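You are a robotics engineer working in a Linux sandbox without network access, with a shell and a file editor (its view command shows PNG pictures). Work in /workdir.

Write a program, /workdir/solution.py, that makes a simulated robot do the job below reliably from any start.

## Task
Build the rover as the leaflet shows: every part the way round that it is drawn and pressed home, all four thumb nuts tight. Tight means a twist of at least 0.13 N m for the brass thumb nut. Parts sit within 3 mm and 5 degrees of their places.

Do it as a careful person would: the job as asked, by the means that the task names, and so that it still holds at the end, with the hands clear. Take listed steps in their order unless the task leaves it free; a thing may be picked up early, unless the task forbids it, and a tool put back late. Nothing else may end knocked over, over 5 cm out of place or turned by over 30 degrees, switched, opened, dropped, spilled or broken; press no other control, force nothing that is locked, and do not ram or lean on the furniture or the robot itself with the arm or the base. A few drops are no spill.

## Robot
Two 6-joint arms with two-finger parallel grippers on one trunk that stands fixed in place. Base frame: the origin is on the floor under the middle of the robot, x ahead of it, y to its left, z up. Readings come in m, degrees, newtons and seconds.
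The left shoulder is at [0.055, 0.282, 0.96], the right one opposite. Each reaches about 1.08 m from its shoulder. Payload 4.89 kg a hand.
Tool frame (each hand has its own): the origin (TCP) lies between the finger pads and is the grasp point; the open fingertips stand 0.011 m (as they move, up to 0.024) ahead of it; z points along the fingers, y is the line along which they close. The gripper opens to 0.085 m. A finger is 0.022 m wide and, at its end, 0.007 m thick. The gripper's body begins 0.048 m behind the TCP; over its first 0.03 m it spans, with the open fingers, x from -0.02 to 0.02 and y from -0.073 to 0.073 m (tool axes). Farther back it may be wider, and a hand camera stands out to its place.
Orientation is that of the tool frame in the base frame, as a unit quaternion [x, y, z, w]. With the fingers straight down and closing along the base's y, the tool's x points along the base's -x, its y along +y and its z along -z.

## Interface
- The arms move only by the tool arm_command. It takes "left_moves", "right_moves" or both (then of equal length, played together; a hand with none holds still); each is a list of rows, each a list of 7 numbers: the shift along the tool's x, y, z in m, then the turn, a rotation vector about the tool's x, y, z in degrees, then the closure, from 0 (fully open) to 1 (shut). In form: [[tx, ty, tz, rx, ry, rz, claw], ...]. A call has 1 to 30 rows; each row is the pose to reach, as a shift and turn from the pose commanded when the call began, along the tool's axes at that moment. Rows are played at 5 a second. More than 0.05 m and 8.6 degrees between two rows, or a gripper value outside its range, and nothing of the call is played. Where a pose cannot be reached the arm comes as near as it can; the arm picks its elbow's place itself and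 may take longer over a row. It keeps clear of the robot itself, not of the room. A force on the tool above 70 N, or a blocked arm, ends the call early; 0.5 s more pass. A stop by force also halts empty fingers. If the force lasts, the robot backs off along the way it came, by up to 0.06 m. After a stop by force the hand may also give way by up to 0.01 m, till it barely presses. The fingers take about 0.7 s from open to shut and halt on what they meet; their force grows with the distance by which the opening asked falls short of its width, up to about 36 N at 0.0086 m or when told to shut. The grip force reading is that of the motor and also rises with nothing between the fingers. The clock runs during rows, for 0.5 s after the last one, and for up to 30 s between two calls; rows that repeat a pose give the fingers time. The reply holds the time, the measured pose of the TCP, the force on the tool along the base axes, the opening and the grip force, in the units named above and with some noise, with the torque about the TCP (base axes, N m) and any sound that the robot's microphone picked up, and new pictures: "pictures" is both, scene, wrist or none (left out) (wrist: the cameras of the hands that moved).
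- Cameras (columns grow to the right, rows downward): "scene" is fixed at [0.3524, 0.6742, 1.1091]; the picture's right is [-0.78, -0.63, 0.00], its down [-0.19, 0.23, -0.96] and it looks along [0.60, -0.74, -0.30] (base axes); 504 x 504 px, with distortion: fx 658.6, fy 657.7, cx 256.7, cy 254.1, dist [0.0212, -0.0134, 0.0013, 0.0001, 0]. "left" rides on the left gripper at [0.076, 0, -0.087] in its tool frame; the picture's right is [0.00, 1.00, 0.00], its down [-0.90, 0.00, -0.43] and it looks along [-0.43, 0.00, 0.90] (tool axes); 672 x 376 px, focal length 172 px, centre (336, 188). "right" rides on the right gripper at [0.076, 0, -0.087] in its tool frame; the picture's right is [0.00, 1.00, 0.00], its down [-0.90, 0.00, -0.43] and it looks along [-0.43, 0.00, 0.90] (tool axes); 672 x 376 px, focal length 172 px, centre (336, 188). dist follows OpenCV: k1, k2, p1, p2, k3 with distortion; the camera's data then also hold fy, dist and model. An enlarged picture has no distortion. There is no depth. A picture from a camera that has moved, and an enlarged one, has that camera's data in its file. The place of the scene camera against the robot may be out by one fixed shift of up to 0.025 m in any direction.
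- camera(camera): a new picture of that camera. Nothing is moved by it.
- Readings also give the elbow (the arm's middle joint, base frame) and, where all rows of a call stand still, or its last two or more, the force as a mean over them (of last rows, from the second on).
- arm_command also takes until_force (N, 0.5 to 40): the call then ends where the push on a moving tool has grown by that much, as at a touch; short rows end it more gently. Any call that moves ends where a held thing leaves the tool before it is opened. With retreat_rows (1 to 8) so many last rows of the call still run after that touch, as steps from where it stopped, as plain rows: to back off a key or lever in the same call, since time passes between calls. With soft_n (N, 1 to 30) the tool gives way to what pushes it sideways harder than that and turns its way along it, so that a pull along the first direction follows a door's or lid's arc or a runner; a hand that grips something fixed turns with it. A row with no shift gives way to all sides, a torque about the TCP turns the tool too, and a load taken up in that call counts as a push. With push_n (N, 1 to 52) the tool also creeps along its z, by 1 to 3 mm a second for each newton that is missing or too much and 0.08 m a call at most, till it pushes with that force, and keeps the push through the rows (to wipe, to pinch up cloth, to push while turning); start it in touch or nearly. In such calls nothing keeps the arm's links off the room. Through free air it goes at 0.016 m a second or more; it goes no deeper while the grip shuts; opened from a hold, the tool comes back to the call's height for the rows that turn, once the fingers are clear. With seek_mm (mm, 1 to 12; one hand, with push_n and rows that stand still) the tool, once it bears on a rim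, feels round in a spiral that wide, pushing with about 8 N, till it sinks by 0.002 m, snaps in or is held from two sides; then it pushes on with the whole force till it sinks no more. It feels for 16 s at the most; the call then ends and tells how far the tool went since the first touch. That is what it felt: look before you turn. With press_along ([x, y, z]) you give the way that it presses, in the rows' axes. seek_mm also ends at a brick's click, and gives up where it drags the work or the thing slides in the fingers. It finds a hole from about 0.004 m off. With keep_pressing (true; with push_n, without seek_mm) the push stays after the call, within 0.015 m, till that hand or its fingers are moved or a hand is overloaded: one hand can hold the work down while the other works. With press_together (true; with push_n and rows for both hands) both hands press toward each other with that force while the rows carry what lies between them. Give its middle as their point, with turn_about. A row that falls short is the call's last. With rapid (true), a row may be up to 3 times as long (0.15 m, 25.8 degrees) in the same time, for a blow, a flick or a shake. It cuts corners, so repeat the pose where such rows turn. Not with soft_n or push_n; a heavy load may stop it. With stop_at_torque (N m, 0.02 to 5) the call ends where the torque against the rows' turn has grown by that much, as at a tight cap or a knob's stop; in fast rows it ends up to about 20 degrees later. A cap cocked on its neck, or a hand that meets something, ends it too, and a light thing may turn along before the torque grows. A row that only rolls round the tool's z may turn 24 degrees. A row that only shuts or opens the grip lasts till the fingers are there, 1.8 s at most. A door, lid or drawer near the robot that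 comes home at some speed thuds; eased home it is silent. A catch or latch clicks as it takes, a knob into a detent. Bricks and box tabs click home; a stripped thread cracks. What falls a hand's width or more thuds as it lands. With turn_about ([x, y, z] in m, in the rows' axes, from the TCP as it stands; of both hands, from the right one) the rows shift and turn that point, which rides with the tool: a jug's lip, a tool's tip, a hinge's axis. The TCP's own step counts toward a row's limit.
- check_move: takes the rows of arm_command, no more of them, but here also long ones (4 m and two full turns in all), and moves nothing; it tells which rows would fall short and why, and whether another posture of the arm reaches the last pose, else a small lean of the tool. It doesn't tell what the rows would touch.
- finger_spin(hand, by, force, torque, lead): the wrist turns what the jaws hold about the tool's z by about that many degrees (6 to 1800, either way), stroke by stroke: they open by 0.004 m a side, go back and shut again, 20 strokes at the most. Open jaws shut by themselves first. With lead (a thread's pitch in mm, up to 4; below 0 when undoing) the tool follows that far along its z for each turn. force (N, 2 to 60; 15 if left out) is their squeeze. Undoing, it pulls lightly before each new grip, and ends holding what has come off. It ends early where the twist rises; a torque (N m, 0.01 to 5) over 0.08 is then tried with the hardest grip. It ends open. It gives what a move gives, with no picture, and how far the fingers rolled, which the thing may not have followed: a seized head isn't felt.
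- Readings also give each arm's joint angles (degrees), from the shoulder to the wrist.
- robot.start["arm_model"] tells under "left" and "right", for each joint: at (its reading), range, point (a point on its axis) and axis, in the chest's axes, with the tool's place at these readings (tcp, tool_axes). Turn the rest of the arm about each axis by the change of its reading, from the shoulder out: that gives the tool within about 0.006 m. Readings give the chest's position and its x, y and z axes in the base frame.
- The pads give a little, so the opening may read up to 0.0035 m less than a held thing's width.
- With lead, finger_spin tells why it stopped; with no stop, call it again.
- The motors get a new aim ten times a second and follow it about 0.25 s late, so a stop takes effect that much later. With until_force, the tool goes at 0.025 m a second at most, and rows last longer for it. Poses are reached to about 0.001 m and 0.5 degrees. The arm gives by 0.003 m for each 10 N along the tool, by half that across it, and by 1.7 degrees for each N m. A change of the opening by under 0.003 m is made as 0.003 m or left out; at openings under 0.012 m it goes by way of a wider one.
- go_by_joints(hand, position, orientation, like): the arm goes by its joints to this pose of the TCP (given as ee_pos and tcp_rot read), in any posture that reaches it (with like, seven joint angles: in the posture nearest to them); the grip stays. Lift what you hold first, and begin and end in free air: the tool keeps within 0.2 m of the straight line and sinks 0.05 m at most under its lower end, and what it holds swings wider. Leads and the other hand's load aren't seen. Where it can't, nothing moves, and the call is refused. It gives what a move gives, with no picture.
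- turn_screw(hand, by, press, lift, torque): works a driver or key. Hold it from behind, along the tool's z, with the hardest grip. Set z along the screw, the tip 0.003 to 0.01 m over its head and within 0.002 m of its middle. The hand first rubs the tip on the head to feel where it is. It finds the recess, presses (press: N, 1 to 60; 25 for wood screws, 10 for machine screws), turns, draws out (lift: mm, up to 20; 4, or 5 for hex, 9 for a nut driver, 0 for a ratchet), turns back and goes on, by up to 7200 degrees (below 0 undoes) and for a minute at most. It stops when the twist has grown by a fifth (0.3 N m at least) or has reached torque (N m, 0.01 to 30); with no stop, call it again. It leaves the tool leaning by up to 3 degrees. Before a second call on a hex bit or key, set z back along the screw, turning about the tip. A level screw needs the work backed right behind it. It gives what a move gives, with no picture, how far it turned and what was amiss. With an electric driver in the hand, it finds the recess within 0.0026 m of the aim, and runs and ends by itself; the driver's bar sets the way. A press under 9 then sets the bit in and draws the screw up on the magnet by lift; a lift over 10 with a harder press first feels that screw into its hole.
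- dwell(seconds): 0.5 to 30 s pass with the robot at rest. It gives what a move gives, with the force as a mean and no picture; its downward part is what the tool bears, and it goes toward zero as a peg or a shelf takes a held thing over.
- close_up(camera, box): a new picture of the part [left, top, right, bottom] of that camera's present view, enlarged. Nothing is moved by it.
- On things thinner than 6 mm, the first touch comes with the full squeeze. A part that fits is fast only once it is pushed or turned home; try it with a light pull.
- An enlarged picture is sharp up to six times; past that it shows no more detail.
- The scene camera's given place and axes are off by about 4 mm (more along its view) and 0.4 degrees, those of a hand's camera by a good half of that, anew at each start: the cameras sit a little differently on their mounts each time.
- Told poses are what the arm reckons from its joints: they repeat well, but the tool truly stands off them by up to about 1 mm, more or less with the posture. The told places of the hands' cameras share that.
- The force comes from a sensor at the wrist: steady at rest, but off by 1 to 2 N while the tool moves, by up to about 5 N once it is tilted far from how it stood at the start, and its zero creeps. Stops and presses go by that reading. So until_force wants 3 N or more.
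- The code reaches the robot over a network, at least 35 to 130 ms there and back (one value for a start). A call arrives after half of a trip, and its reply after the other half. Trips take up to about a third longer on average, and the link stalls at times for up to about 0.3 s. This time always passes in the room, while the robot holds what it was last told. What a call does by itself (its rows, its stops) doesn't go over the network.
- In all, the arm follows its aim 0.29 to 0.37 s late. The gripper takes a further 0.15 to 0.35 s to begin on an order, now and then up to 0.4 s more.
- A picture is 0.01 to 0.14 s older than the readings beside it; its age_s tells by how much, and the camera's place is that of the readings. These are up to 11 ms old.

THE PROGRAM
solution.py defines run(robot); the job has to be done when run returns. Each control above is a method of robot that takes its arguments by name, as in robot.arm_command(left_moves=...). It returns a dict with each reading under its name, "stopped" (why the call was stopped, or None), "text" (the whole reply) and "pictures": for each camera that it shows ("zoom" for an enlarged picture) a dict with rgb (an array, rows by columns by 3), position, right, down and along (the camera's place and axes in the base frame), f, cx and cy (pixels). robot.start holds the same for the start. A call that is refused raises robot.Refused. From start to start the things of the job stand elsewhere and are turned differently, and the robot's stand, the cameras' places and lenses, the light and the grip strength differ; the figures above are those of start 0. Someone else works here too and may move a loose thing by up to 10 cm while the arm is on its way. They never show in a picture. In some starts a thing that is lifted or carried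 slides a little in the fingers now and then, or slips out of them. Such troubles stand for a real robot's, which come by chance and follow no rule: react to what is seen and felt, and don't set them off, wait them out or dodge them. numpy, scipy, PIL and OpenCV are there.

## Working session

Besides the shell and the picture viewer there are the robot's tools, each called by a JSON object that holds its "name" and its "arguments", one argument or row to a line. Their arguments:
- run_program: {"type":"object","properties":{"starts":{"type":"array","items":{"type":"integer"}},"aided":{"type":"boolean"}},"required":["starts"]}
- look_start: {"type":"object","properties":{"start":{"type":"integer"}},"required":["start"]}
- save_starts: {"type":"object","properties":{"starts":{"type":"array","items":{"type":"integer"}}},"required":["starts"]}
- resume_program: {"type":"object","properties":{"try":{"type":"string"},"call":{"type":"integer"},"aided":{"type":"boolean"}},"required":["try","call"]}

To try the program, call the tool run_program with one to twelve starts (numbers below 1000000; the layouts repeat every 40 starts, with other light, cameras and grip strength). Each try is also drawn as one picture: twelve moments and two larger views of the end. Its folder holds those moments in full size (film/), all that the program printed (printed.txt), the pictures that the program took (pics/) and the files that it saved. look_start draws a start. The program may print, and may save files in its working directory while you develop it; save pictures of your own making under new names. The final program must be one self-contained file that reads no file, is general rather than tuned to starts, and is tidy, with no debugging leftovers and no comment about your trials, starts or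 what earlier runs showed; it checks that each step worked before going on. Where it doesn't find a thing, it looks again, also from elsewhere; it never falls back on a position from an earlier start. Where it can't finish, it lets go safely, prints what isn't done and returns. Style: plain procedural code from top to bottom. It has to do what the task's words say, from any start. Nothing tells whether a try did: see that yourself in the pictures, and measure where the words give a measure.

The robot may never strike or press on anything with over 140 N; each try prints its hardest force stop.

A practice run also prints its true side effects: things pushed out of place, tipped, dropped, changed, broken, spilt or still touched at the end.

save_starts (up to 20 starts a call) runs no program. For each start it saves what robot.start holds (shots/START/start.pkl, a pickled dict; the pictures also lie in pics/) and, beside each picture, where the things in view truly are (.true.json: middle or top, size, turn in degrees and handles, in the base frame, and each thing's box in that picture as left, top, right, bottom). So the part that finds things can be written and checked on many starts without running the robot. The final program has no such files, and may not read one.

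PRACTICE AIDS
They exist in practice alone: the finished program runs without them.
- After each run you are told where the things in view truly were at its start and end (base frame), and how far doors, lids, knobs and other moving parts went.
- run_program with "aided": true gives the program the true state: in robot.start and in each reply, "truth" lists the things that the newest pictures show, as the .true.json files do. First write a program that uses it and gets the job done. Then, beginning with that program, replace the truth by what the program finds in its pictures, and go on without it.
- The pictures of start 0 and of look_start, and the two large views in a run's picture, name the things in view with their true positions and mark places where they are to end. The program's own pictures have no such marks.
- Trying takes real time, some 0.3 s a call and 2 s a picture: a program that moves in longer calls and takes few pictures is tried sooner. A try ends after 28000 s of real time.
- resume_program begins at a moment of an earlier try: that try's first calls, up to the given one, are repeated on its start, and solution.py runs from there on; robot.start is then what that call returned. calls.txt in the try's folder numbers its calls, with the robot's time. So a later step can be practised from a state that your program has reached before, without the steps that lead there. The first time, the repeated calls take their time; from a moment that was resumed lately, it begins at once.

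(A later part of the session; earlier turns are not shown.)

{"name": "run_program", "arguments": {
  "starts": [49,59,79,43,51,53,63,64]
}}

```text
start 49: the program ran to its end; ended at 1164 s after 623 calls; force stops 0; side effects: none; picture: runs/041_start49/film.png
truly, at the start (base frame, m): rover chassis middle [0.772, 0.05, 0.767], turned -124.0 degrees; orange nine volt battery middle [0.657, 0.345, 0.753], turned -90.0 degrees; white spacer middle [0.674, 0.382, 0.759], turned 180.0 degrees; white spacer middle [0.622, 0.39, 0.759], turned 89.0 degrees; white spacer middle [0.584, 0.214, 0.754], turned -157.0 degrees; white spacer middle [0.79, 0.193, 0.759], turned 38.0 degrees; teal deck middle [0.807, 0.298, 0.764], turned 0.0 degrees; red-ended gear motor middle [0.657, 0.212, 0.756], turned -90.0 degrees; rover wheel middle [0.657, 0.268, 0.773], turned -92.0 degrees; blue-ended gear motor middle [0.634, -0.015, 0.751], turned -168.0 degrees; rover wheel middle [0.657, -0.208, 0.773], turned -91.0 degrees; red bumper middle [0.652, -0.15, 0.752], turned 174.0 degrees; brass thumb nut middle [0.754, -0.094, 0.745], turned 6.0 degrees; brass thumb nut middle [0.807, -0.186, 0.75], turned -81.0 degrees; brass thumb nut middle [0.77, -0.349, 0.748], turned 180.0 degrees; brass thumb nut middle [0.834, -0.301, 0.75], turned -5.0 degrees
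truly, at the end (base frame, m): rover chassis middle [0.732, 0.076, 0.767], turned 179.0 degrees; orange nine volt battery middle [0.731, 0.05, 0.765], turned 179.0 degrees; white spacer middle [0.696, 0.118, 0.771], turned 164.0 degrees; white spacer middle [0.695, 0.001, 0.771], turned 8.0 degrees; white spacer middle [0.769, 0.0, 0.771], turned 115.0 degrees; white spacer middle [0.77, 0.118, 0.771], turned 130.0 degrees; teal deck middle [0.732, 0.068, 0.792], turned 180.0 degrees; red-ended gear motor middle [0.773, 0.05, 0.768], turned 179.0 degrees; rover wheel middle [0.79, 0.069, 0.769], turned -88.0 degrees; blue-ended gear motor middle [0.691, 0.05, 0.768], turned 180.0 degrees; rover wheel middle [0.674, 0.071, 0.769], turned -79.0 degrees; red bumper middle [0.733, 0.152, 0.767], turned -1.0 degrees; brass thumb nut middle [0.768, 0.0, 0.793], turned -48.0 degrees; brass thumb nut middle [0.769, 0.118, 0.793], turned -78.0 degrees; brass thumb nut middle [0.694, 0.0, 0.793], turned 155.0 degrees; brass thumb nut middle [0.695, 0.118, 0.793], turned -55.0 degrees
The rover is built.

start 59: the program ran to its end; ended at 1250 s after 679 calls; force stops 0; side effects: none; picture: runs/041_start59/film.png
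truly, at the start (base frame, m): rover chassis middle [0.891, 0.059, 0.767], turned 81.0 degrees; orange nine volt battery middle [0.757, 0.395, 0.753], turned -90.0 degrees; white spacer middle [0.857, 0.462, 0.754], turned -22.0 degrees; white spacer middle [0.987, 0.355, 0.754], turned 135.0 degrees; white spacer middle [0.684, 0.421, 0.754], turned 5.0 degrees; white spacer middle [0.821, 0.461, 0.754], turned 134.0 degrees; teal deck middle [0.907, 0.348, 0.764], turned 0.0 degrees; red-ended gear motor middle [0.757, 0.262, 0.756], turned -90.0 degrees; rover wheel middle [0.757, 0.318, 0.773], turned -92.0 degrees; blue-ended gear motor middle [0.735, 0.054, 0.751], turned 27.0 degrees; rover wheel middle [0.757, -0.158, 0.773], turned -89.0 degrees; red bumper middle [0.901, -0.043, 0.747], turned -180.0 degrees; brass thumb nut middle [0.693, -0.014, 0.745], turned 21.0 degrees; brass thumb nut middle [0.93, -0.176, 0.75], turned 111.0 degrees; brass thumb nut middle [0.713, -0.246, 0.75], turned 57.0 degrees; brass thumb nut middle [0.946, -0.253, 0.75], turned -22.0 degrees
truly, at the end (base frame, m): rover chassis middle [0.786, 0.067, 0.767], turned -3.0 degrees; orange nine volt battery middle [0.788, 0.093, 0.765], turned -3.0 degrees; white spacer middle [0.748, 0.027, 0.771], turned -50.0 degrees; white spacer middle [0.827, 0.141, 0.771], turned -104.0 degrees; white spacer middle [0.754, 0.145, 0.771], turned 32.0 degrees; teal deck middle [0.787, 0.075, 0.792], turned -3.0 degrees; red-ended gear motor middle [0.747, 0.095, 0.768], turned -2.0 degrees; rover wheel middle [0.729, 0.076, 0.769], turned -105.0 degrees; blue-ended gear motor middle [0.829, 0.091, 0.768], turned -3.0 degrees; rover wheel middle [0.845, 0.07, 0.769], turned -94.0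 degrees; brass thumb nut middle [0.747, 0.027, 0.793], turned -69.0 degrees; brass thumb nut middle [0.821, 0.023, 0.793], turned 19.0 degrees; brass thumb nut middle [0.753, 0.145, 0.793], turned 55.0 degrees; brass thumb nut middle [0.827, 0.141, 0.793], turned -49.0 degrees; red driver board middle [0.788, 0.081, 0.8], turned -3.0 degrees; range sensor middle [0.784, 0.004, 0.804], turned -3.0 degrees
Mishap: the rover is not where it was
The rover is built.

start 79: the program ran to its end; ended at 486 s after 439 calls; force stops 0; side effects: none; picture: runs/041_start79/film.png
truly, at the start (base frame, m): rover chassis middle [0.831, 0.089, 0.767], turned 111.0 degrees; orange nine volt battery middle [0.773, 0.411, 0.753], turned 166.0 degrees; white spacer middle [0.756, 0.363, 0.759], turned 79.0 degrees; white spacer middle [0.817, 0.246, 0.759], turned -158.0 degrees; white spacer middle [0.864, 0.46, 0.754], turned -77.0 degrees; white spacer middle [0.985, 0.315, 0.754], turned -10.0 degrees; teal deck middle [0.907, 0.348, 0.764], turned 0.0 degrees; red-ended gear motor middle [0.757, 0.262, 0.756], turned -90.0 degrees; rover wheel middle [0.757, 0.318, 0.773], turned -92.0 degrees; blue-ended gear motor middle [0.753, -0.031, 0.751], turned -113.0 degrees; rover wheel middle [0.757, -0.158, 0.773], turned -87.0 degrees; red bumper middle [0.779, -0.11, 0.752], turned -13.0 degrees; brass thumb nut middle [0.946, -0.048, 0.745], turned -28.0 degrees; brass thumb nut middle [0.687, 0.009, 0.745], turned 120.0 degrees; brass thumb nut middle [0.84, -0.203, 0.75], turned 92.0 degrees; brass thumb nut middle [0.853, -0.26, 0.75], turned 24.0 degrees
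truly, at the end (base frame, m): rover chassis middle [0.775, 0.109, 0.767], turned 0.0 degrees; orange nine volt battery middle [0.775, 0.135, 0.765], turned 0.0 degrees; white spacer middle [0.756, 0.363, 0.759], turned 79.0 degrees; white spacer middle [0.817, 0.246, 0.759], turned -158.0 degrees; white spacer middle [0.864, 0.46, 0.754], turned -77.0 degrees; white spacer middle [0.985, 0.315, 0.754], turned -10.0 degrees; teal deck middle [0.907, 0.348, 0.764], turned 0.0 degrees; red-ended gear motor middle [0.757, 0.262, 0.756], turned -90.0 degrees; rover wheel middle [0.757, 0.318, 0.773], turned -90.0 degrees; blue-ended gear motor middle [0.753, -0.031, 0.751], turned -113.0 degrees; rover wheel middle [0.757, -0.158, 0.773], turned -88.0 degrees; red bumper middle [0.894, -0.169, 0.787], turned 121.0 degrees; brass thumb nut middle [0.946, -0.048, 0.745], turned -28.0 degrees; brass thumb nut middle [0.687, 0.009, 0.745], turned 120.0 degrees; brass thumb nut middle [0.84, -0.203, 0.75], turned 92.0 degrees; brass thumb nut middle [0.853, -0.26, 0.75], turned 24.0 degrees
Mishap: the arm did not get there
Mishap: the arm did not get there
Mishap: the arm did not get there
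Mishap: the arm did not get there
Mishap: the arm did not get there
Mishap: the arm did not get there
Mishap: the arm did not get there
Mishap: the arm did not get there
Mishap: the arm did not get there
Mishap: the arm did not get there
Stopped, as it went wrong 10 times. Not built in: bumper, red motor, blue motor, wheel, spacer, deck, nut, board, sensor, lamp

start 43: the program ran to its end; ended at 1232 s after 671 calls; force stops 0; side effects: none; picture: runs/041_start43/film.png
truly, at the start (base frame, m): rover chassis middle [0.777, 0.023, 0.767], turned -77.0 degrees; orange nine volt battery middle [0.763, 0.377, 0.753], turned -78.0 degrees; white spacer middle [0.821, 0.27, 0.759], turned 125.0 degrees; white spacer middle [0.985, 0.243, 0.754], turned 73.0 degrees; white spacer middle [0.925, 0.253, 0.759], turned -139.0 degrees; white spacer middle [0.738, 0.434, 0.759], turned -96.0 degrees; teal deck middle [0.905, 0.356, 0.764], turned 1.0 degrees; red-ended gear motor middle [0.756, 0.268, 0.756], turned -89.0 degrees; rover wheel middle [0.755, 0.324, 0.773], turned -91.0 degrees; blue-ended gear motor middle [0.757, -0.102, 0.756], turned -90.0 degrees; rover wheel middle [0.757, -0.158, 0.773], turned -89.0 degrees; red bumper middle [0.84, -0.135, 0.756], turned -90.0 degrees; brass thumb nut middle [0.919, -0.121, 0.75], turned 126.0 degrees; brass thumb nut middle [0.887, -0.154, 0.75], turned -90.0 degrees; brass thumb nut middle [0.887, -0.206, 0.75], turned -90.0 degrees; brass thumb nut middle [0.857, -0.299, 0.748], turned 176.0 degrees
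truly, at the end (base frame, m): rover chassis middle [0.786, 0.04, 0.767], turned -1.0 degrees; orange nine volt battery middle [0.787, 0.067, 0.765], turned -1.0 degrees; white spacer middle [0.749, -0.001, 0.771], turned 112.0 degrees; white spacer middle [0.823, -0.002, 0.771], turned 50.0 degrees; white spacer middle [0.75, 0.117, 0.771], turned -137.0 degrees; white spacer middle [0.824, 0.116, 0.771], turned 154.0 degrees; teal deck middle [0.786, 0.048, 0.792], turned -1.0 degrees; red-ended gear motor middle [0.745, 0.067, 0.768], turned -1.0 degrees; rover wheel middle [0.728, 0.047, 0.769], turned -91.0 degrees; blue-ended gear motor middle [0.827, 0.066, 0.768], turned 0.0 degrees; rover wheel middle [0.844, 0.046, 0.769], turned -96.0 degrees; red bumper middle [0.785, -0.036, 0.767], turned 180.0 degrees; brass thumb nut middle [0.75, 0.117, 0.793], turned 117.0 degrees; brass thumb nut middle [0.823, -0.002, 0.793], turned -173.0 degrees; brass thumb nut middle [0.824, 0.116, 0.793], turned -154.0 degrees; brass thumb nut middle [0.749, -0.001, 0.793], turned -157.0 degrees
Mishap: the chassis slipped in the fingers
The rover is built.

start 51: the program ran to its end; ended at 1231 s after 659 calls; force stops 0; side effects: none; picture: runs/041_start51/film.png
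truly, at the start (base frame, m): rover chassis middle [0.82, 0.087, 0.767], turned -46.0 degrees; orange nine volt battery middle [0.817, 0.354, 0.753], turned 168.0 degrees; white spacer middle [0.766, 0.243, 0.759], turned -30.0 degrees; white spacer middle [0.785, 0.271, 0.759], turned 23.0 degrees; white spacer middle [0.637, 0.281, 0.754], turned 177.0 degrees; white spacer middle [0.797, 0.219, 0.754], turned -66.0 degrees; teal deck middle [0.935, 0.408, 0.759], turned -102.0 degrees; red-ended gear motor middle [0.707, 0.262, 0.756], turned -90.0 degrees; rover wheel middle [0.707, 0.318, 0.773], turned -88.0 degrees; blue-ended gear motor middle [0.732, -0.113, 0.756], turned -92.0 degrees; rover wheel middle [0.73, -0.169, 0.773], turned -92.0 degrees; red bumper middle [0.814, -0.15, 0.756], turned -92.0 degrees; brass thumb nut middle [0.889, -0.098, 0.751], turned 57.0 degrees; brass thumb nut middle [0.906, -0.174, 0.75], turned -72.0 degrees; brass thumb nut middle [0.882, -0.237, 0.75], turned 169.0 degrees; brass thumb nut middle [0.821, -0.272, 0.75], turned -152.0 degrees
truly, at the end (base frame, m): rover chassis middle [0.746, 0.03, 0.767], turned 177.0 degrees; orange nine volt battery middle [0.744, 0.005, 0.765], turned 177.0 degrees; white spacer middle [0.711, 0.074, 0.771], turned 43.0 degrees; white spacer middle [0.785, 0.071, 0.771], turned -18.0 degrees; white spacer middle [0.779, -0.047, 0.771], turned 84.0 degrees; white spacer middle [0.706, -0.044, 0.771], turned -149.0 degrees; teal deck middle [0.746, 0.022, 0.792], turned 177.0 degrees; red-ended gear motor middle [0.785, 0.002, 0.768], turned 177.0 degrees; rover wheel middle [0.803, 0.021, 0.769], turned -10.0 degrees; blue-ended gear motor middle [0.704, 0.006, 0.768],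 turned 177.0 degrees; rover wheel middle [0.688, 0.027, 0.769], turned -86.0 degrees; red bumper middle [0.749, 0.106, 0.768], turned 177.0 degrees; brass thumb nut middle [0.785, 0.07, 0.793], turned -9.0 degrees; brass thumb nut middle [0.779, -0.047, 0.793], turned -133.0 degrees; brass thumb nut middle [0.705, -0.044, 0.793], turned 33.0 degrees; brass thumb nut middle [0.711, 0.074, 0.793], turned 116.0 degrees
Mishap: the battery slipped in the fingers
The catch of the bumper was not heard to take.
The rover is built.

start 53: the program ran to its end; ended at 1187 s after 647 calls; force stops 0; side effects: none; picture: runs/041_start53/film.png
truly, at the start (base frame, m): rover chassis middle [0.797, 0.109, 0.767], turned -21.0 degrees; orange nine volt battery middle [0.765, 0.437, 0.753], turned -12.0 degrees; white spacer middle [0.685, 0.335, 0.754], turned -95.0 degrees; white spacer middle [0.958, 0.262, 0.759], turned 141.0 degrees; white spacer middle [0.922, 0.289, 0.759], turned 57.0 degrees; white spacer middle [0.825, 0.422, 0.759], turned -26.0 degrees; teal deck middle [0.945, 0.396, 0.763], turned -74.0 degrees; red-ended gear motor middle [0.752, 0.286, 0.756], turned -92.0 degrees; rover wheel middle [0.755, 0.342, 0.773], turned -92.0 degrees; blue-ended gear motor middle [0.714, -0.03, 0.751], turned 93.0 degrees; rover wheel middle [0.757, -0.158, 0.773], turned -89.0 degrees; red bumper middle [0.84, -0.135, 0.756], turned -90.0 degrees; brass thumb nut middle [0.658, -0.092, 0.745], turned -38.0 degrees; brass thumb nut middle [0.897, -0.178, 0.75], turned -6.0 degrees; brass thumb nut middle [0.87, -0.241, 0.75], turned 156.0 degrees; brass thumb nut middle [0.963, -0.299, 0.748], turned -12.0 degrees
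truly, at the end (base frame, m): rover chassis middle [0.774, 0.089, 0.767], turned 0.0 degrees; orange nine volt battery middle [0.774, 0.114, 0.765], turned 0.0 degrees; white spacer middle [0.811, 0.165, 0.771], turned -166.0 degrees; white spacer middle [0.737, 0.047, 0.771], turned 92.0 degrees; white spacer middle [0.811, 0.046, 0.771], turned -124.0 degrees; white spacer middle [0.738, 0.165, 0.771], turned 165.0 degrees; teal deck middle [0.775, 0.097, 0.792], turned 0.0 degrees; red-ended gear motor middle [0.733, 0.115, 0.768], turned 0.0 degrees; rover wheel middle [0.716, 0.095, 0.769], turned -99.0 degrees; blue-ended gear motor middle [0.815, 0.115, 0.768], turned 0.0 degrees; rover wheel middle [0.832, 0.095, 0.769], turned -152.0 degrees; red bumper middle [0.774, 0.013, 0.767], turned 180.0 degrees; brass thumb nut middle [0.811, 0.047, 0.793], turned -130.0 degrees; brass thumb nut middle [0.811, 0.165, 0.793], turned -99.0 degrees; brass thumb nut middle [0.737, 0.165, 0.793], turned -146.0 degrees; brass thumb nut middle [0.737, 0.047, 0.793], turned -8.0 degrees
The rover is built.

start 63: the program ran to its end; ended at 1158 s after 647 calls; force stops 0; side effects: none; picture: runs/041_start63/film.png
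truly, at the start (base frame, m): rover chassis middle [0.789, 0.08, 0.767], turned -97.0 degrees; orange nine volt battery middle [0.676, 0.403, 0.753], turned -91.0 degrees; white spacer middle [0.671, 0.446, 0.759], turned 100.0 degrees; white spacer middle [0.704, 0.436, 0.759], turned -36.0 degrees; white spacer middle [0.76, 0.401, 0.759], turned 10.0 degrees; white spacer middle [0.585, 0.233, 0.754], turned -125.0 degrees; teal deck middle [0.868, 0.375, 0.762], turned 101.0 degrees; red-ended gear motor middle [0.674, 0.27, 0.756], turned -91.0 degrees; rover wheel middle [0.675, 0.326, 0.773], turned -91.0 degrees; blue-ended gear motor middle [0.605, -0.022, 0.751], turned 90.0 degrees; rover wheel middle [0.657, -0.158, 0.773], turned -91.0 degrees; red bumper middle [0.74, -0.135, 0.756], turned -90.0 degrees; brass thumb nut middle [0.794, -0.129, 0.75], turned 83.0 degrees; brass thumb nut middle [0.62, 0.031, 0.745], turned 55.0 degrees; brass thumb nut middle [0.912, -0.206, 0.745], turned 0.0 degrees; brass thumb nut middle [0.584, -0.226, 0.745], turned 90.0 degrees
truly, at the end (base frame, m): rover chassis middle [0.696, 0.115, 0.767], turned 14.0 degrees; orange nine volt battery middle [0.689, 0.143, 0.766], turned 13.0 degrees; white spacer middle [0.742, 0.083, 0.771], turned 104.0 degrees; white spacer middle [0.641, 0.18, 0.771], turned -119.0 degrees; white spacer middle [0.713, 0.198, 0.771], turned -76.0 degrees; white spacer middle [0.67, 0.066, 0.771], turned -149.0 degrees; teal deck middle [0.694, 0.123, 0.792], turned 14.0 degrees; red-ended gear motor middle [0.65, 0.131, 0.768], turned 13.0 degrees; rover wheel middle [0.751, 0.135, 0.769], turned 102.0 degrees; blue-ended gear motor middle [0.729, 0.15, 0.768], turned 14.0 degrees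; rover wheel middle [0.638, 0.108, 0.769], turned -104.0 degrees; red bumper middle [0.714, 0.042, 0.767], turned -166.0 degrees; brass thumb nut middle [0.642, 0.18, 0.793], turned 40.0 degrees; brass thumb nut middle [0.67, 0.066, 0.793], turned -50.0 degrees; brass thumb nut middle [0.742, 0.083, 0.793], turned -96.0 degrees; brass thumb nut middle [0.714, 0.198, 0.793], turned 103.0 degrees
Mishap: the nut slipped in the fingers
The rover is built.

start 64: the program ran to its end; ended at 1261 s after 761 calls; force stops 0; side effects: none; picture: runs/041_start64/film.png
truly, at the start (base frame, m): rover chassis middle [0.804, -0.058, 0.767], turned -131.0 degrees; orange nine volt battery middle [0.757, 0.245, 0.753], turned -90.0 degrees; white spacer middle [0.983, 0.157, 0.754], turned 144.0 degrees; white spacer middle [0.89, 0.071, 0.754], turned 156.0 degrees; white spacer middle [0.844, 0.309, 0.754], turned -166.0 degrees; white spacer middle [0.808, 0.178, 0.759], turned -39.0 degrees; teal deck middle [0.907, 0.198, 0.764], turned 0.0 degrees; red-ended gear motor middle [0.757, 0.112, 0.756], turned -90.0 degrees; rover wheel middle [0.757, 0.168, 0.773], turned -92.0 degrees; blue-ended gear motor middle [0.818, -0.193, 0.751], turned -76.0 degrees; rover wheel middle [0.757, -0.308, 0.773], turned -86.0 degrees; red bumper middle [0.907, -0.303, 0.752], turned -3.0 degrees; brass thumb nut middle [0.708, -0.19, 0.745], turned 142.0 degrees; brass thumb nut middle [0.767, -0.259, 0.75], turned 93.0 degrees; brass thumb nut middle [0.849, -0.373, 0.75], turned 118.0 degrees; brass thumb nut middle [0.753, -0.362, 0.75], turned -35.0 degrees
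truly, at the end (base frame, m): rover chassis middle [0.786, -0.071, 0.767], turned 176.0 degrees; orange nine volt battery middle [0.784, -0.096, 0.765], turned 175.0 degrees; white spacer middle [0.817, -0.149, 0.771], turned 43.0 degrees; white spacer middle [0.743, -0.143, 0.771], turned 111.0 degrees; white spacer middle [0.752, -0.026, 0.771], turned -17.0 degrees; teal deck middle [0.785, -0.079, 0.792], turned 175.0 degrees; red-ended gear motor middle [0.825, -0.1, 0.768], turned 176.0 degrees; rover wheel middle [0.727, -0.072, 0.769], turned 88.0 degrees; blue-ended gear motor middle [0.743, -0.094, 0.768], turned 176.0 degrees; rover wheel middle [0.843, -0.081, 0.769], turned -106.0 degrees; red bumper middle [0.791, 0.005, 0.767], turned -4.0 degrees; brass thumb nut middle [0.817, -0.149, 0.793], turned 75.0 degrees; brass thumb nut middle [0.743, -0.144, 0.793], turned -32.0 degrees; brass thumb nut middle [0.752, -0.026, 0.793], turned 48.0 degrees; brass thumb nut middle [0.826, -0.031, 0.793], turned -37.0 degrees; red driver board middle [0.785, -0.085, 0.8], turned 175.0 degrees
Mishap: the nut slipped in the fingers
Mishap: the nut is not where it was
Mishap: the nut is not where it was
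Mishap: the sensor slipped in the fingers
The rover is built.
```

```bash
cd /workdir; n=$(grep -n "TROUBLE" runs/041_start79/log.txt | head -1 | cut -d: -f1); sed -n "$((n-14)),$((n+22))p" runs/041_start79/log.txt | cut -c1-330
```

```text
 128 c84 rover [775.1 109.6 740. ] [179.7   0.2  -0. ] 0.59
 128 c85 seated [ 0.  -0.1  1.6] [-0.   1.3  0.4] 0.65 []
 128 c85 === MARK battery cpu 39 real 304
 137 c90 examine bumper [ 779.4 -105.6  752.5] [-157.2   89.3  144.6] -> [ 779.3 -106.3  752.6] [ 166.8   83.4 -179.4] [0.68 0.68]
 137 c90 plan right 20.4 None tilts [45, 45] [-25.5  20.    3. ] [45. 90.  0.]
 146 c92 pick bumper right width 18 32 last look [ 0.4  0.3 -0.1] [-0.  0.  0.] 0.77
 149 c93   >  {'right_moves': 8, 'until_force': 6} F[0.5, 0.2, -1.1] T[-0.04, -0.03, -0.04] o32.0 
 150 c94 gripped [0.1 0.2 0.1] [0.1 0.2 0.2] 18.5
 156 c97 hold bumper [ 0.6 -0.  -0. ] [ 0.6 -0.4  0.1] 0.64 slid [ 2.   0.1 -0.5] [ 0.5 -0.4 -4.3] 0.66
 159 c98   >  {'right_moves': 9, 'until_force': 8} F[1.7, -1.3, 1.1] T[0.2, 0.07, 0.18] o18.5 
 159 c98 put down [-0.   0.4 -0.7] [-0.  0.  0.]
 167 c104 examine bumper [ 895.9 -171.6  786.3] [119.9   0.1  90. ] -> [ 895.  -171.7  785.7] [121.1  -0.   90. ] [0.67]
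 167 c104 plan right 6.2 0 tilts [60, 30] [36.4  0.  24.1] [-180.    0.  150.]
 172 c105   >  {'right_moves': 18, 'rapid': True} F[-1.2, 0.4, -1.3] T[-0.19, -0.16, 0.07] o29.3 right hand out of reach, approached as far as the arm can: row 15 (row 15: the arm would meet the robot's body; short by 0.0 m and 5.0 degrees)
 172 c105 TROUBLE the arm did not get there
 172 c105 === MARK trouble cpu 46 real 370
 179 c132 rover in stock [774.8 108.1 740. ] [179.7   0.   -0. ] [0.42 0.42]
 179 c132 stock tan 48 lea 33 whi 30 cha 100 dec 38 whe 56 whe 49 red 49 blu 53 boa 35 sen 50 lam 54 nut 56 nut 52 nut 47 nut 45 spa 44 spa 36 spa 40 spa 37 bum 50 | doubtful
 191 c137 in seat? bumper [-0.7  1.4 -3.4] [1.5 4.4 8.7] 0.06
 196 c141 examine bumper [ 895.  -170.2  789.3] [120.9  -1.4  89.1] -> [ 894.9 -171.7  785.8] [118.8   0.   90. ] [0.63]
 196 c141 plan right 6.4 0 tilts [60, 30] [36.4  0.  24.1] [-180.    0.  150.]
 201 c142   >  {'right_moves': 19, 'rapid': True} F[-1.5, 0.1, -1.2] T[-0.18, -0.18, 0.12] o28.9 right hand out of reach, approached as far as the arm can: row 16 (row 16: the arm would meet the robot's body; short by 0.0 m and 4.0 degrees)
 201 c142 TROUBLE the arm did not get there
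 201 c142 === MARK trouble cpu 51 real 435
 209 c169 rover in stock [774.5 107.5 740. ] [179.8   0.   -0. ] [0.44 0.43]
 209 c169 stock tan 48 lea 33 whi 30 cha 100 dec 43 whe 57 whe 52 red 50 blu 59 boa 37 sen 53 lam 55 nut 60 nut 49 nut 52 nut 51 spa 45 spa 39 spa 46 spa 40 bum 56 | doubtful
 222 c174 in seat? bumper [3.1 0.2 2.4] [1.1 5.6 7.5] 0.05
 227 c178 examine bumper [ 894.7 -170.   786.7] [121.   -0.2  89.5] -> [ 894.6 -171.7  785.8] [119.7  -0.   90. ] [0.65]
 227 c178 plan right 6.4 1 tilts [60, 30] [-36.4   0.   24.1] [ -0.   0. 150.]
 232 c179   >  {'right_moves': 19, 'rapid': True} F[-1.8, 0.4, -1.5] T[-0.23, -0.21, 0.12] o29.6 right hand out of reach, approached as far as the arm can: row 16 (row 16: the arm would meet the robot's body; short by 0.0 m and 4.0 degrees)
 232 c179 TROUBLE the arm did not get there
 232 c179 === MARK trouble cpu 57 real 509
 241 c206 rover in stock [774.6 107.7 740. ] [179.7   0.    0. ] [0.51 0.51]
 241 c206 stock tan 48 lea 33 whi 30 cha 100 dec 49 whe 35 whe 45 red 52 blu 56 boa 37 sen 47 lam 59 nut 53 nut 46 nut 51 nut 46 spa 40 spa 35 spa 39 bum 47 spa 36 | doubtful
 260 c211 in seat? bumper [1.9 0.3 3.4] [0.  6.6 0.1] 0.05
 267 c215 examine bumper [ 895.4 -169.   780.9] [120.5  -0.1  89.9] -> [ 894.7 -171.7  785.6] [119.8  -0.   90. ] [0.67]
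 267 c215 plan right 7.1 1 tilts [60, 30] [-35.7   0.   22.8] [-180.    0. -150.]
```

```bash
cd /workdir && a=$(grep -n "MARK battery" runs/041_start51/log.txt | head -1 | cut -d: -f1); b=$(grep -n "MARK bumper" runs/041_start51/log.txt | head -1 | cut -d: -f1); sed -n "${a},${b}p" runs/041_start51/log.txt | cut -c1-230
```

```text
 183 c131 === MARK battery cpu 53 real 376
 192 c136 examine bumper [ 819.5 -149.9  760.7] [-72.4  78.4 -20.6] -> [ 814.5 -134.4  751.7] [87.5 -0.   0. ] [0.46 0.5 ]
 192 c136 plan right 2.8 0 tilts [0, 0] [-0.   0.  28.4] [ -0.   0. 180.]
 196 c138 pick bumper right width 15 29 last look [-0.4 -2.5 -0.5] [-0.  0.  0.] 0.57
 199 c139   >  {'right_moves': 8, 'until_force': 6} F[0.2, 0.0, 1.0] T[0.01, 0.04, 0.02] o29.2 
 200 c140 gripped [0.6 0.1 0.2] [0.1 0.2 0. ] 14.8
 202 c141 === MARK held cpu 54 real 410
 206 c143 hold bumper [0.1 0.1 0.1] [-0.1  0.  -0.4] 0.48 slid [8.5 0.1 2.3] [-0.   0.   1.1] 0.75
 206 c144 rover [736.6  31.  740.4] [-0.1 -0.1 -0.2] 0.54
 208 c146 hold bumper [ 0.1  0.  -0.1] [ 0.  -0.   0.1] 0.75 slid [ 1.1 -0.  -1.1] [0.  0.  0.3] 0.76
 208 c147 rover [736.5  31.1 740.4] [-0.1 -0.1 -0.1] 0.55
 208 c147 lined up [-0.05  0.1  11.49]
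 211 c148   >  {'right_moves': 5, 'until_force': 12} F[-1.2, 1.6, 4.2] T[0.01, -0.03, -0.03] o14.8 
 211 c148 went in [-0.14  1.18  1.1 ] [-1.2, 1.6, 4.2]
 211 c148 pressed [-0.14  1.18  1.1 ] [-1.2, 1.6, 4.2]
 215 c151 rover [736.5  31.  740.3] [ 0.  -0.1 -0.1] 0.60
 215 c151 steadying right room 96 tilt 44 [25.08  3.24]
 220 c153   >  {'right_moves': 5, 'until_force': 5} F[1.2, -1.5, 3.0] T[-0.1, 0.11, 0.03] o0.0 stopped in row 5
 222 c154   >  {'right_moves': 6, 'push_n': 24, 'keep_pressing': True} F[-4.2, -1.7, 24.1] T[0.1, 0.41, 0.08] o0.0 
 222 c154 holding [-0.  -0.4  5.3] [-0.1  0.8 -0.1]
 222 c154 easiest left 0.9166666666666666 2.5541342647526495
 224 c156 rover [736.1  30.6 739.3] [ 0.1  0.1 -0.1] 0.51
 227 c157   >  {'left_moves': 7, 'until_force': 8} F[1.8, 0.4, 2.4] T[-0.08, 0.07, 0.02] o0.0 stopped in row 7
 230 c158   >  {'left_moves': 10, 'push_n': 42} F[-10.4, 3.1, 43.2] T[0.16, 0.8, 0.02] o0.0 
 230 c158 pushed [ 0.7 -0.7  5.3] [-0.5  0.2  0.3] [-10.7   2.9  43.2] [-1.5 -0.9 23.8]
 232 c159   >  {'left_moves': 10, 'push_n': 44} F[1.3, 0.0, 42.6] T[0.15, 0.55, 0.02] o0.0 
 232 c159 pushed [ 0.5 -0.6  5.4] [-0.4 -0.  -0.6] [ 1.  -0.2 42.6] [-2.  -1.2 23.9]
 235 c160   >  {'left_moves': 10, 'push_n': 44} F[-1.5, 0.6, 43.3] T[0.13, 0.68, 0.03] o0.0 
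 235 c160 pushed [ 0.7 -0.7  5.3] [-0.4 -0.1 -0.2] [-1.8  0.4 43.3] [-1.9 -0.8 23.8]
 238 c161   >  {'left_moves': 10, 'push_n': 44} F[1.2, 0.0, 44.4] T[0.16, 0.59, 0.01] o0.0 
 244 c164 steadying right room 96 tilt 44 [25.26  3.24]
 253 c167   >  {'right_moves': 5, 'until_force': 5} F[1.0, -1.1, 3.2] T[-0.17, 0.09, 0.01] o0.0 stopped in row 5
 254 c168   >  {'right_moves': 6, 'push_n': 24, 'keep_pressing': True} F[-4.1, -0.2, 22.9] T[-0.01, 0.39, 0.07] o0.0 
 254 c168 holding [ 0.  -1.2  6.4] [0.2 0.4 0. ]
 254 c168 easiest left 0.9166666666666666 2.559881729099209
 257 c170 rover [735.8  31.2 739.2] [ 0.6  0.1 -0.1] 0.50
 260 c171   >  {'left_moves': 7, 'until_force': 8} F[0.9, 0.9, -0.1] T[-0.15, 0.1, 0.01] o0.0 stopped in row 7
 262 c172   >  {'left_moves': 10, 'push_n': 42} F[-6.7, 6.3, 41.7] T[0.01, 0.72, -0.02] o0.0 
 262 c172 pushed [1.6 0.4 5.4] [-0.1  0.2  0.2] [-6.7  5.9 42.4] [-0.6 -1.6 22.5]
 265 c173   >  {'left_moves': 10, 'push_n': 44} F[-1.8, 1.0, 43.0] T[-0.16, 0.63, -0.07] o0.0 
 265 c173 pushed [1.5 1.  5.5] [-0.2 -0.2 -0.2] [-1.8  0.6 43.7] [-0.6 -1.7 22.2]
 268 c174   >  {'left_moves': 10, 'push_n': 44} F[-0.7, 2.7, 44.5] T[-0.13, 0.59, -0.1] o0.0 
 268 c174 pushed [1.6 2.1 5.4] [-0.2 -0.1 -0.3] [-0.7  2.3 45.2] [-0.5 -1.4 22.8]
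 271 c175   >  {'left_moves': 10, 'push_n': 44} F[0.0, 1.4, 42.6] T[-0.17, 0.58, -0.02] o0.0 
 277 c178 steadying right room 96 tilt 44 [25.1   3.24]
 285 c181   >  {'right_moves': 5, 'until_force': 5} F[1.0, -0.2, 2.7] T[-0.2, 0.1, 0.03] o0.0 stopped in row 5
 287 c182   >  {'right_moves': 6, 'push_n': 24, 'keep_pressing': True} F[-4.4, -0.2, 22.7] T[-0.08, 0.36, 0.04] o0.0 
 287 c182 holding [-0.3  0.1  6.1] [0.1 0.6 0. ]
 287 c182 easiest left 0.9166666666666666 2.556065353551663
 290 c184 rover [736.1  31.2 739.4] [ 0.8  0.1 -0.1] 0.50
 292 c185   >  {'left_moves': 6, 'until_force': 8} F[1.8, 1.0, 1.8] T[-0.15, 0.08, 0.01] o0.0 stopped in row 6
 295 c186   >  {'left_moves': 10, 'push_n': 42} F[-8.4, 5.4, 43.0] T[0.01, 0.82, 0.0] o0.0 
 295 c186 pushed [ 1.  -0.5  5.2] [-0.2  0.2  0.4] [-8.7  4.6 43. ] [-2.1  0.  24.1]
 298 c187   >  {'left_moves': 10, 'push_n': 44} F[0.6, 0.8, 43.4] T[0.0, 0.61, 0.01] o0.0 
 298 c187 pushed [ 0.9 -0.2  5.3] [-0.1 -0.1 -0.4] [ 0.3  0.  43.4] [-2.9  0.2 24.9]
 300 c188   >  {'left_moves': 10, 'push_n': 44} F[0.6, 0.9, 44.5] T[0.01, 0.6, 0.01] o0.0 
 300 c188 pushed [ 1.  -0.2  5.2] [-0.1 -0.1 -0.4] [ 0.3  0.1 44.5] [-2.7  0.1 24.4]
 303 c189   >  {'left_moves': 10, 'push_n': 44} F[0.9, 1.0, 44.8] T[-0.01, 0.64, 0.0] o0.0 
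 310 c193 rover [735.7  31.3 739.2] [ 0.9  0.1 -0.1] 0.51
 310 c194 seated [-0.3 -0.9  1.3] [1.2 0.3 3. ] 0.75 []
 310 c194 === MARK bumper cpu 59 real 627
```

```bash
cd /workdir && for r in runs/03[023]_* runs/04[01]_*; do a=$(grep -n "MARK battery" $r/log.txt | head -1 | cut -d: -f1); b=$(grep -n "MARK bumper" $r/log.txt | head -1 | cut -d: -f1); [ -n "$b" ] && { echo "== $r"; sed -n "${a},${b}p" $r/log.txt | grep -E "went in|pushed|seated|snap" | tail -5 | cut -c10-130 | sed 's/{.*}//' ; }; done | head -120; cd dev; python kv.py 041_start51 140 194 hold,seated
```

```text
== runs/030_start65
   >   F[-11.1, 2.8, 42.4] T[0.09, 0.3, 0.04] o0.0 heard: snap
 pushed [0.6 0.4 0.4] [-0.1  0.3 -0.4] [-10.6   3.3  41.8] [-5.3  0.5 23.9]
 pushed [0.6 0.4 0.4] [-0.1  0.3 -0.4] [-10.6   3.3  41.8] [-5.3  0.5 23.9]
 pushed [0.6 0.4 0.4] [-0.1  0.3 -0.4] [-10.6   3.3  41.8] [-5.3  0.5 23.9]
 seated [ 0.1 -0.   0.2] [ 0.1 -0.   0.3] 0.77 ['snap']
== runs/030_start67
   >   F[-9.8, -4.9, 42.4] T[-0.29, 0.4, -0.02] o0.0 heard: snap
 pushed [-0.3  0.1  0.3] [-0.   0.1 -0.2] [-9.8 -5.2 42.6] [ 3.8  1.3 23. ]
 pushed [-0.3  0.1  0.3] [-0.   0.1 -0.2] [-9.8 -5.2 42.6] [ 3.8  1.3 23. ]
 pushed [-0.3  0.1  0.3] [-0.   0.1 -0.2] [-9.8 -5.2 42.6] [ 3.8  1.3 23. ]
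 seated [-0.3  0.3 -0.7] [-0.   3.   0.3] 0.74 ['snap']
== runs/030_start71
   >   F[-10.1, -4.7, 41.6] T[-0.23, 0.4, 0.0] o0.0 heard: snap
 pushed [ 0.4 -0.6  0.6] [-0.2 -0.  -0.4] [-10.8  -5.1  40.9] [-0.3 -0.6 22.5]
 pushed [ 0.4 -0.6  0.6] [-0.2 -0.  -0.4] [-10.8  -5.1  40.9] [-0.3 -0.6 22.5]
 pushed [ 0.4 -0.6  0.6] [-0.2 -0.  -0.4] [-10.8  -5.1  40.9] [-0.3 -0.6 22.5]
 seated [-0.3  0.4 -0.9] [-0.2  2.8  0.3] 0.77 ['snap']
== runs/030_start73
   >   F[-9.8, -3.8, 41.7] T[-0.21, 0.35, -0.02] o0.0 heard: snap
 pushed [-0.   0.1  0.2] [-0.  -0.2 -0.4] [-9.6 -4.1 40.6] [-3.   1.  23.6]
 pushed [-0.   0.1  0.2] [-0.  -0.2 -0.4] [-9.6 -4.1 40.6] [-3.   1.  23.6]
 pushed [-0.   0.1  0.2] [-0.  -0.2 -0.4] [-9.6 -4.1 40.6] [-3.   1.  23.6]
 seated [-0.1 -0.3 -1.2] [ 0.  -2.5  0.6] 0.78 ['snap']
== runs/032_start120
   >   F[-9.1, 4.5, 40.2] T[0.06, 0.26, 0.01] o0.0 heard: snap
 pushed [ 0.2 -0.5  0.2] [-0.  -0.1 -0.1] [-9.3  4.1 39.2] [-3.5  2.3 23. ]
 pushed [ 0.2 -0.5  0.2] [-0.  -0.1 -0.1] [-9.3  4.1 39.2] [-3.5  2.3 23. ]
 pushed [ 0.2 -0.5  0.2] [-0.  -0.1 -0.1] [-9.3  4.1 39.2] [-3.5  2.3 23. ]
 seated [ 0.1 -0.4 -1.2] [-0.2 -1.9 -0.9] 0.76 ['snap']
== runs/032_start54
   >   F[-10.1, 3.4, 42.7] T[0.13, 0.42, 0.01] o0.0 heard: snap
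 pushed [-0.   0.2  0.8] [ 0.   0.3 -0.6] [-10.4   3.4  42.3] [-4.1 -3.5 24.1]
 pushed [-0.   0.2  0.8] [ 0.   0.3 -0.6] [-10.4   3.4  42.3] [-4.1 -3.5 24.1]
 pushed [-0.   0.2  0.8] [ 0.   0.3 -0.6] [-10.4   3.4  42.3] [-4.1 -3.5 24.1]
 seated [ 0.2 -0.2 -0.7] [ 0.  -2.3 -0.6] 0.78 ['snap']
== runs/032_start70
   >   F[-14.0, -4.8, 42.1] T[-0.27, 0.34, -0.01] o0.0 heard: snap
 pushed [-0.4 -0.1 -0.2] [ 0.   0.1 -0.1] [-14.2  -4.7  43.5] [-1.3  1.6 23.4]
 pushed [-0.4 -0.1 -0.2] [ 0.   0.1 -0.1] [-14.2  -4.7  43.5] [-1.3  1.6 23.4]
 pushed [-0.4 -0.1 -0.2] [ 0.   0.1 -0.1] [-14.2  -4.7  43.5] [-1.3  1.6 23.4]
 seated [-0.2 -0.2 -1.2] [-0.  -2.5  0.5] 0.78 ['snap']
== runs/032_start75
   >   F[-10.3, 5.2, 40.8] T[0.12, 0.45, 0.01] o0.0 heard: snap
 pushed [ 0.7  0.3 -0.7] [-0.  -0.2 -0.3] [-10.4   5.5  41.4] [-6.8 -0.9 24. ]
 pushed [ 0.7  0.3 -0.7] [-0.  -0.2 -0.3] [-10.4   5.5  41.4] [-6.8 -0.9 24. ]
 pushed [ 0.7  0.3 -0.7] [-0.  -0.2 -0.3] [-10.4   5.5  41.4] [-6.8 -0.9 24. ]
 seated [ 0.1 -0.6 -1.3] [-0.1 -2.2 -0.8] 0.73 ['snap']
== runs/033_start57
   >   F[-10.2, -4.5, 41.2] T[-0.27, 0.34, 0.04] o0.0 heard: snap
 pushed [ 1.  -0.1 -0.2] [ 0.3 -0.1 -0.2] [-10.3  -4.9  41.1] [ 1.5  2.3 23.4]
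 pushed [ 1.  -0.1 -0.2] [ 0.3 -0.1 -0.2] [-10.3  -4.9  41.1] [ 1.5  2.3 23.4]
 pushed [ 1.  -0.1 -0.2] [ 0.3 -0.1 -0.2] [-10.3  -4.9  41.1] [ 1.5  2.3 23.4]
 seated [-0.1  0.3 -0.9] [0.1 1.6 0.1] 0.74 ['snap']
== runs/033_start58
   >   F[-10.4, 4.7, 42.0] T[0.14, 0.29, -0.03] o0.0 heard: snap
 pushed [0.3 0.1 0.5] [-0.2 -0.1 -0.3] [-10.2   4.6  41.9] [ 0.  -0.2 24. ]
 pushed [0.3 0.1 0.5] [-0.2 -0.1 -0.3] [-10.2   4.6  41.9] [ 0.  -0.2 24. ]
 pushed [0.3 0.1 0.5] [-0.2 -0.1 -0.3] [-10.2   4.6  41.9] [ 0.  -0.2 24. ]
 seated [ 0.2  0.6 -0.7] [ 0.   3.4 -0.2] 0.69 ['snap']
== runs/033_start66
   >   F[-10.4, -2.7, 40.4] T[-0.16, 0.4, -0.02] o0.0 heard: snap
 pushed [0.4 0.8 0.6] [ 0.1  0.  -0.1] [-10.6  -2.2  38.9] [-1.7 -1.1 24.2]
 pushed [0.4 0.8 0.6] [ 0.1  0.  -0.1] [-10.6  -2.2  38.9] [-1.7 -1.1 24.2]
 pushed [0.4 0.8 0.6] [ 0.1  0.  -0.1] [-10.6  -2.2  38.9] [-1.7 -1.1 24.2]
 seated [-0.  -0.4 -0.5] [-0.5 -2.7  0.4] 0.77 ['snap']
== runs/033_start72
   >   F[-9.4, -4.1, 41.5] T[-0.29, 0.35, 0.0] o0.0 heard: snap
 pushed [0.1 0.6 0.2] [ 0.1 -0.1 -0.1] [-8.8 -4.5 40.8] [-2.9 -1.4 23.6]
 pushed [0.1 0.6 0.2] [ 0.1 -0.1 -0.1] [-8.8 -4.5 40.8] [-2.9 -1.4 23.6]
 pushed [0.1 0.6 0.2] [ 0.1 -0.1 -0.1] [-8.8 -4.5 40.8] [-2.9 -1.4 23.6]
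 seated [-0.1 -0.3 -0.9] [ 0.1 -2.9  0.7] 0.79 ['snap']
== runs/040_start160
   >   F[-9.7, 3.7, 40.9] T[0.23, 0.3, 0.07] o0.0 heard: snap
 pushed [0.6 0.1 0.5] [-0.3  0.  -0.4] [-9.2  4.4 40.9] [-2.8 -0.8 23.3]
 pushed [0.6 0.1 0.5] [-0.3  0.  -0.4] [-9.2  4.4 40.9] [-2.8 -0.8 23.3]
 pushed [0.6 0.1 0.5] [-0.3  0.  -0.4] [-9.2  4.4 40.9] [-2.8 -0.8 23.3]
 seated [ 0.2 -0.3 -1.2] [-0.3 -2.4 -1. ] 0.77 ['snap']
== runs/040_start187
   >   F[-12.6, -6.6, 42.0] T[-0.13, 0.42, -0.01] o0.0 heard: snap
 pushed [ 0.4  0.2 -0.9] [-0.3 -0.1 -0.3] [-12.   -7.1  41.6] [ 1.8 -0.8 24.3]
 pushed [ 0.4  0.2 -0.9] [-0.3 -0.1 -0.3] [-12.   -7.1  41.6] [ 1.8 -0.8 24.3]
 pushed [ 0.4  0.2 -0.9] [-0.3 -0.1 -0.3] [-12.   -7.1  41.6] [ 1.8 -0.8 24.3]
 seated [-0.3  0.5 -0.6] [-0.   3.1  0. ] 0.77 ['snap']
== runs/040_start41
   >   F[-11.0, 4.2, 42.2] T[0.17, 0.36, 0.01] o0.0 heard: snap
 pushed [-0.2 -0.4 -0.5] [ 0.1  0.2 -0.3] [-10.8   4.5  42. ] [-2.8 -0.3 22.9]
 pushed [-0.2 -0.4 -0.5] [ 0.1  0.2 -0.3] [-10.8   4.5  42. ] [-2.8 -0.3 22.9]
 pushed [-0.2 -0.4 -0.5] [ 0.1  0.2 -0.3] [-10.8   4.5  42. ] [-2.8 -0.3 22.9]
 seated [ 0.2 -0.5 -1. ] [-0.4 -2.7 -1.1] 0.76 ['snap']
== runs/040_start76
   >   F[-13.6, -4.1, 42.1] T[-0.12, 0.36, 0.03] o0.0 heard: snap
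 pushed [-0.1  0.2 -0.1] [ 0.2 -0.4  0.1] [-13.3  -4.   41.6] [-0.6 -0.1 22.6]
 pushed [-0.1  0.2 -0.1] [ 0.2 -0.4  0.1] [-13.3  -4.   41.6] [-0.6 -0.1 22.6]
 pushed [-0.1  0.2 -0.1] [ 0.2 -0.4  0.1] [-13.3  -4.   41.6] [-0.6 -0.1 22.6]
 seated [-0.1 -0.2  0.1] [ 0.2  0.6 -0.6] 0.81 ['snap']
== runs/041_start43
   >   F[-10.7, -5.2, 42.3] T[-0.19, 0.34, 0.02] o0.0 heard: snap
 pushed [0.2 0.5 0. ] [ 0.  -0.4 -0.3] [-10.4  -5.2  42.1] [-2.7 -1.9 22.5]
 pushed [0.2 0.5 0. ] [ 0.  -0.4 -0.3] [-10.4  -5.2  42.1] [-2.7 -1.9 22.5]
 pushed [0.2 0.5 0. ] [ 0.  -0.4 -0.3] [-10.4  -5.2  42.1] [-2.7 -1.9 22.5]
 seated [-0.2 -0.2 -1.4] [ 0.2 -2.5  0.7] 0.80 ['snap']
== runs/041_start49
   >   F[-10.5, 3.5, 41.7] T[0.13, 0.44, 0.01] o0.0 heard: snap
 pushed [ 0.9 -0.  -0.1] [ 0.1  0.1 -0.4] [-10.5   3.1  41. ] [-4.3 -3.2 22.4]
 pushed [ 0.9 -0.  -0.1] [ 0.1  0.1 -0.4] [-10.5   3.1  41. ] [-4.3 -3.2 22.4]
 pushed [ 0.9 -0.  -0.1] [ 0.1  0.1 -0.4] [-10.5   3.1  41. ] [-4.3 -3.2 22.4]
 seated [ 0.2 -0.2 -1.2] [-0.1 -2.3 -0.9] 0.77 ['snap']
== runs/041_start51
 pushed [1.6 2.1 5.4] [-0.2 -0.1 -0.3] [-0.7  2.3 45.2] [-0.5 -1.4 22.8]
 pushed [ 1.  -0.5  5.2] [-0.2  0.2  0.4] [-8.7  4.6 43. ] [-2.1  0.  24.1]
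 pushed [ 0.9 -0.2  5.3] [-0.1 -0.1 -0.4] [ 0.3  0.  43.4] [-2.9  0.2 24.9]
 pushed [ 1.  -0.2  5.2] [-0.1 -0.1 -0.4] [ 0.3  0.1 44.5] [-2.7  0.1 24.4]
 seated [-0.3 -0.9  1.3] [1.2 0.3 3. ] 0.75 []
== runs/041_start53
   >   F[-10.3, -5.1, 41.4] T[-0.26, 0.35, 0.0] o0.0 heard: snap
 pushed [ 0.5 -0.1  0.6] [ 0.2  0.1 -0.3] [-10.2  -5.1  41.5] [-1.  -0.4 22.9]
 pushed [ 0.5 -0.1  0.6] [ 0.2  0.1 -0.3] [-10.2  -5.1  41.5] [-1.  -0.4 22.9]
 pushed [ 0.5 -0.1  0.6] [ 0.2  0.1 -0.3] [-10.2  -5.1  41.5] [-1.  -0.4 22.9]
 seated [-0.  -0.4 -0.6] [ 0.  -2.7  0.5] 0.74 ['snap']
```

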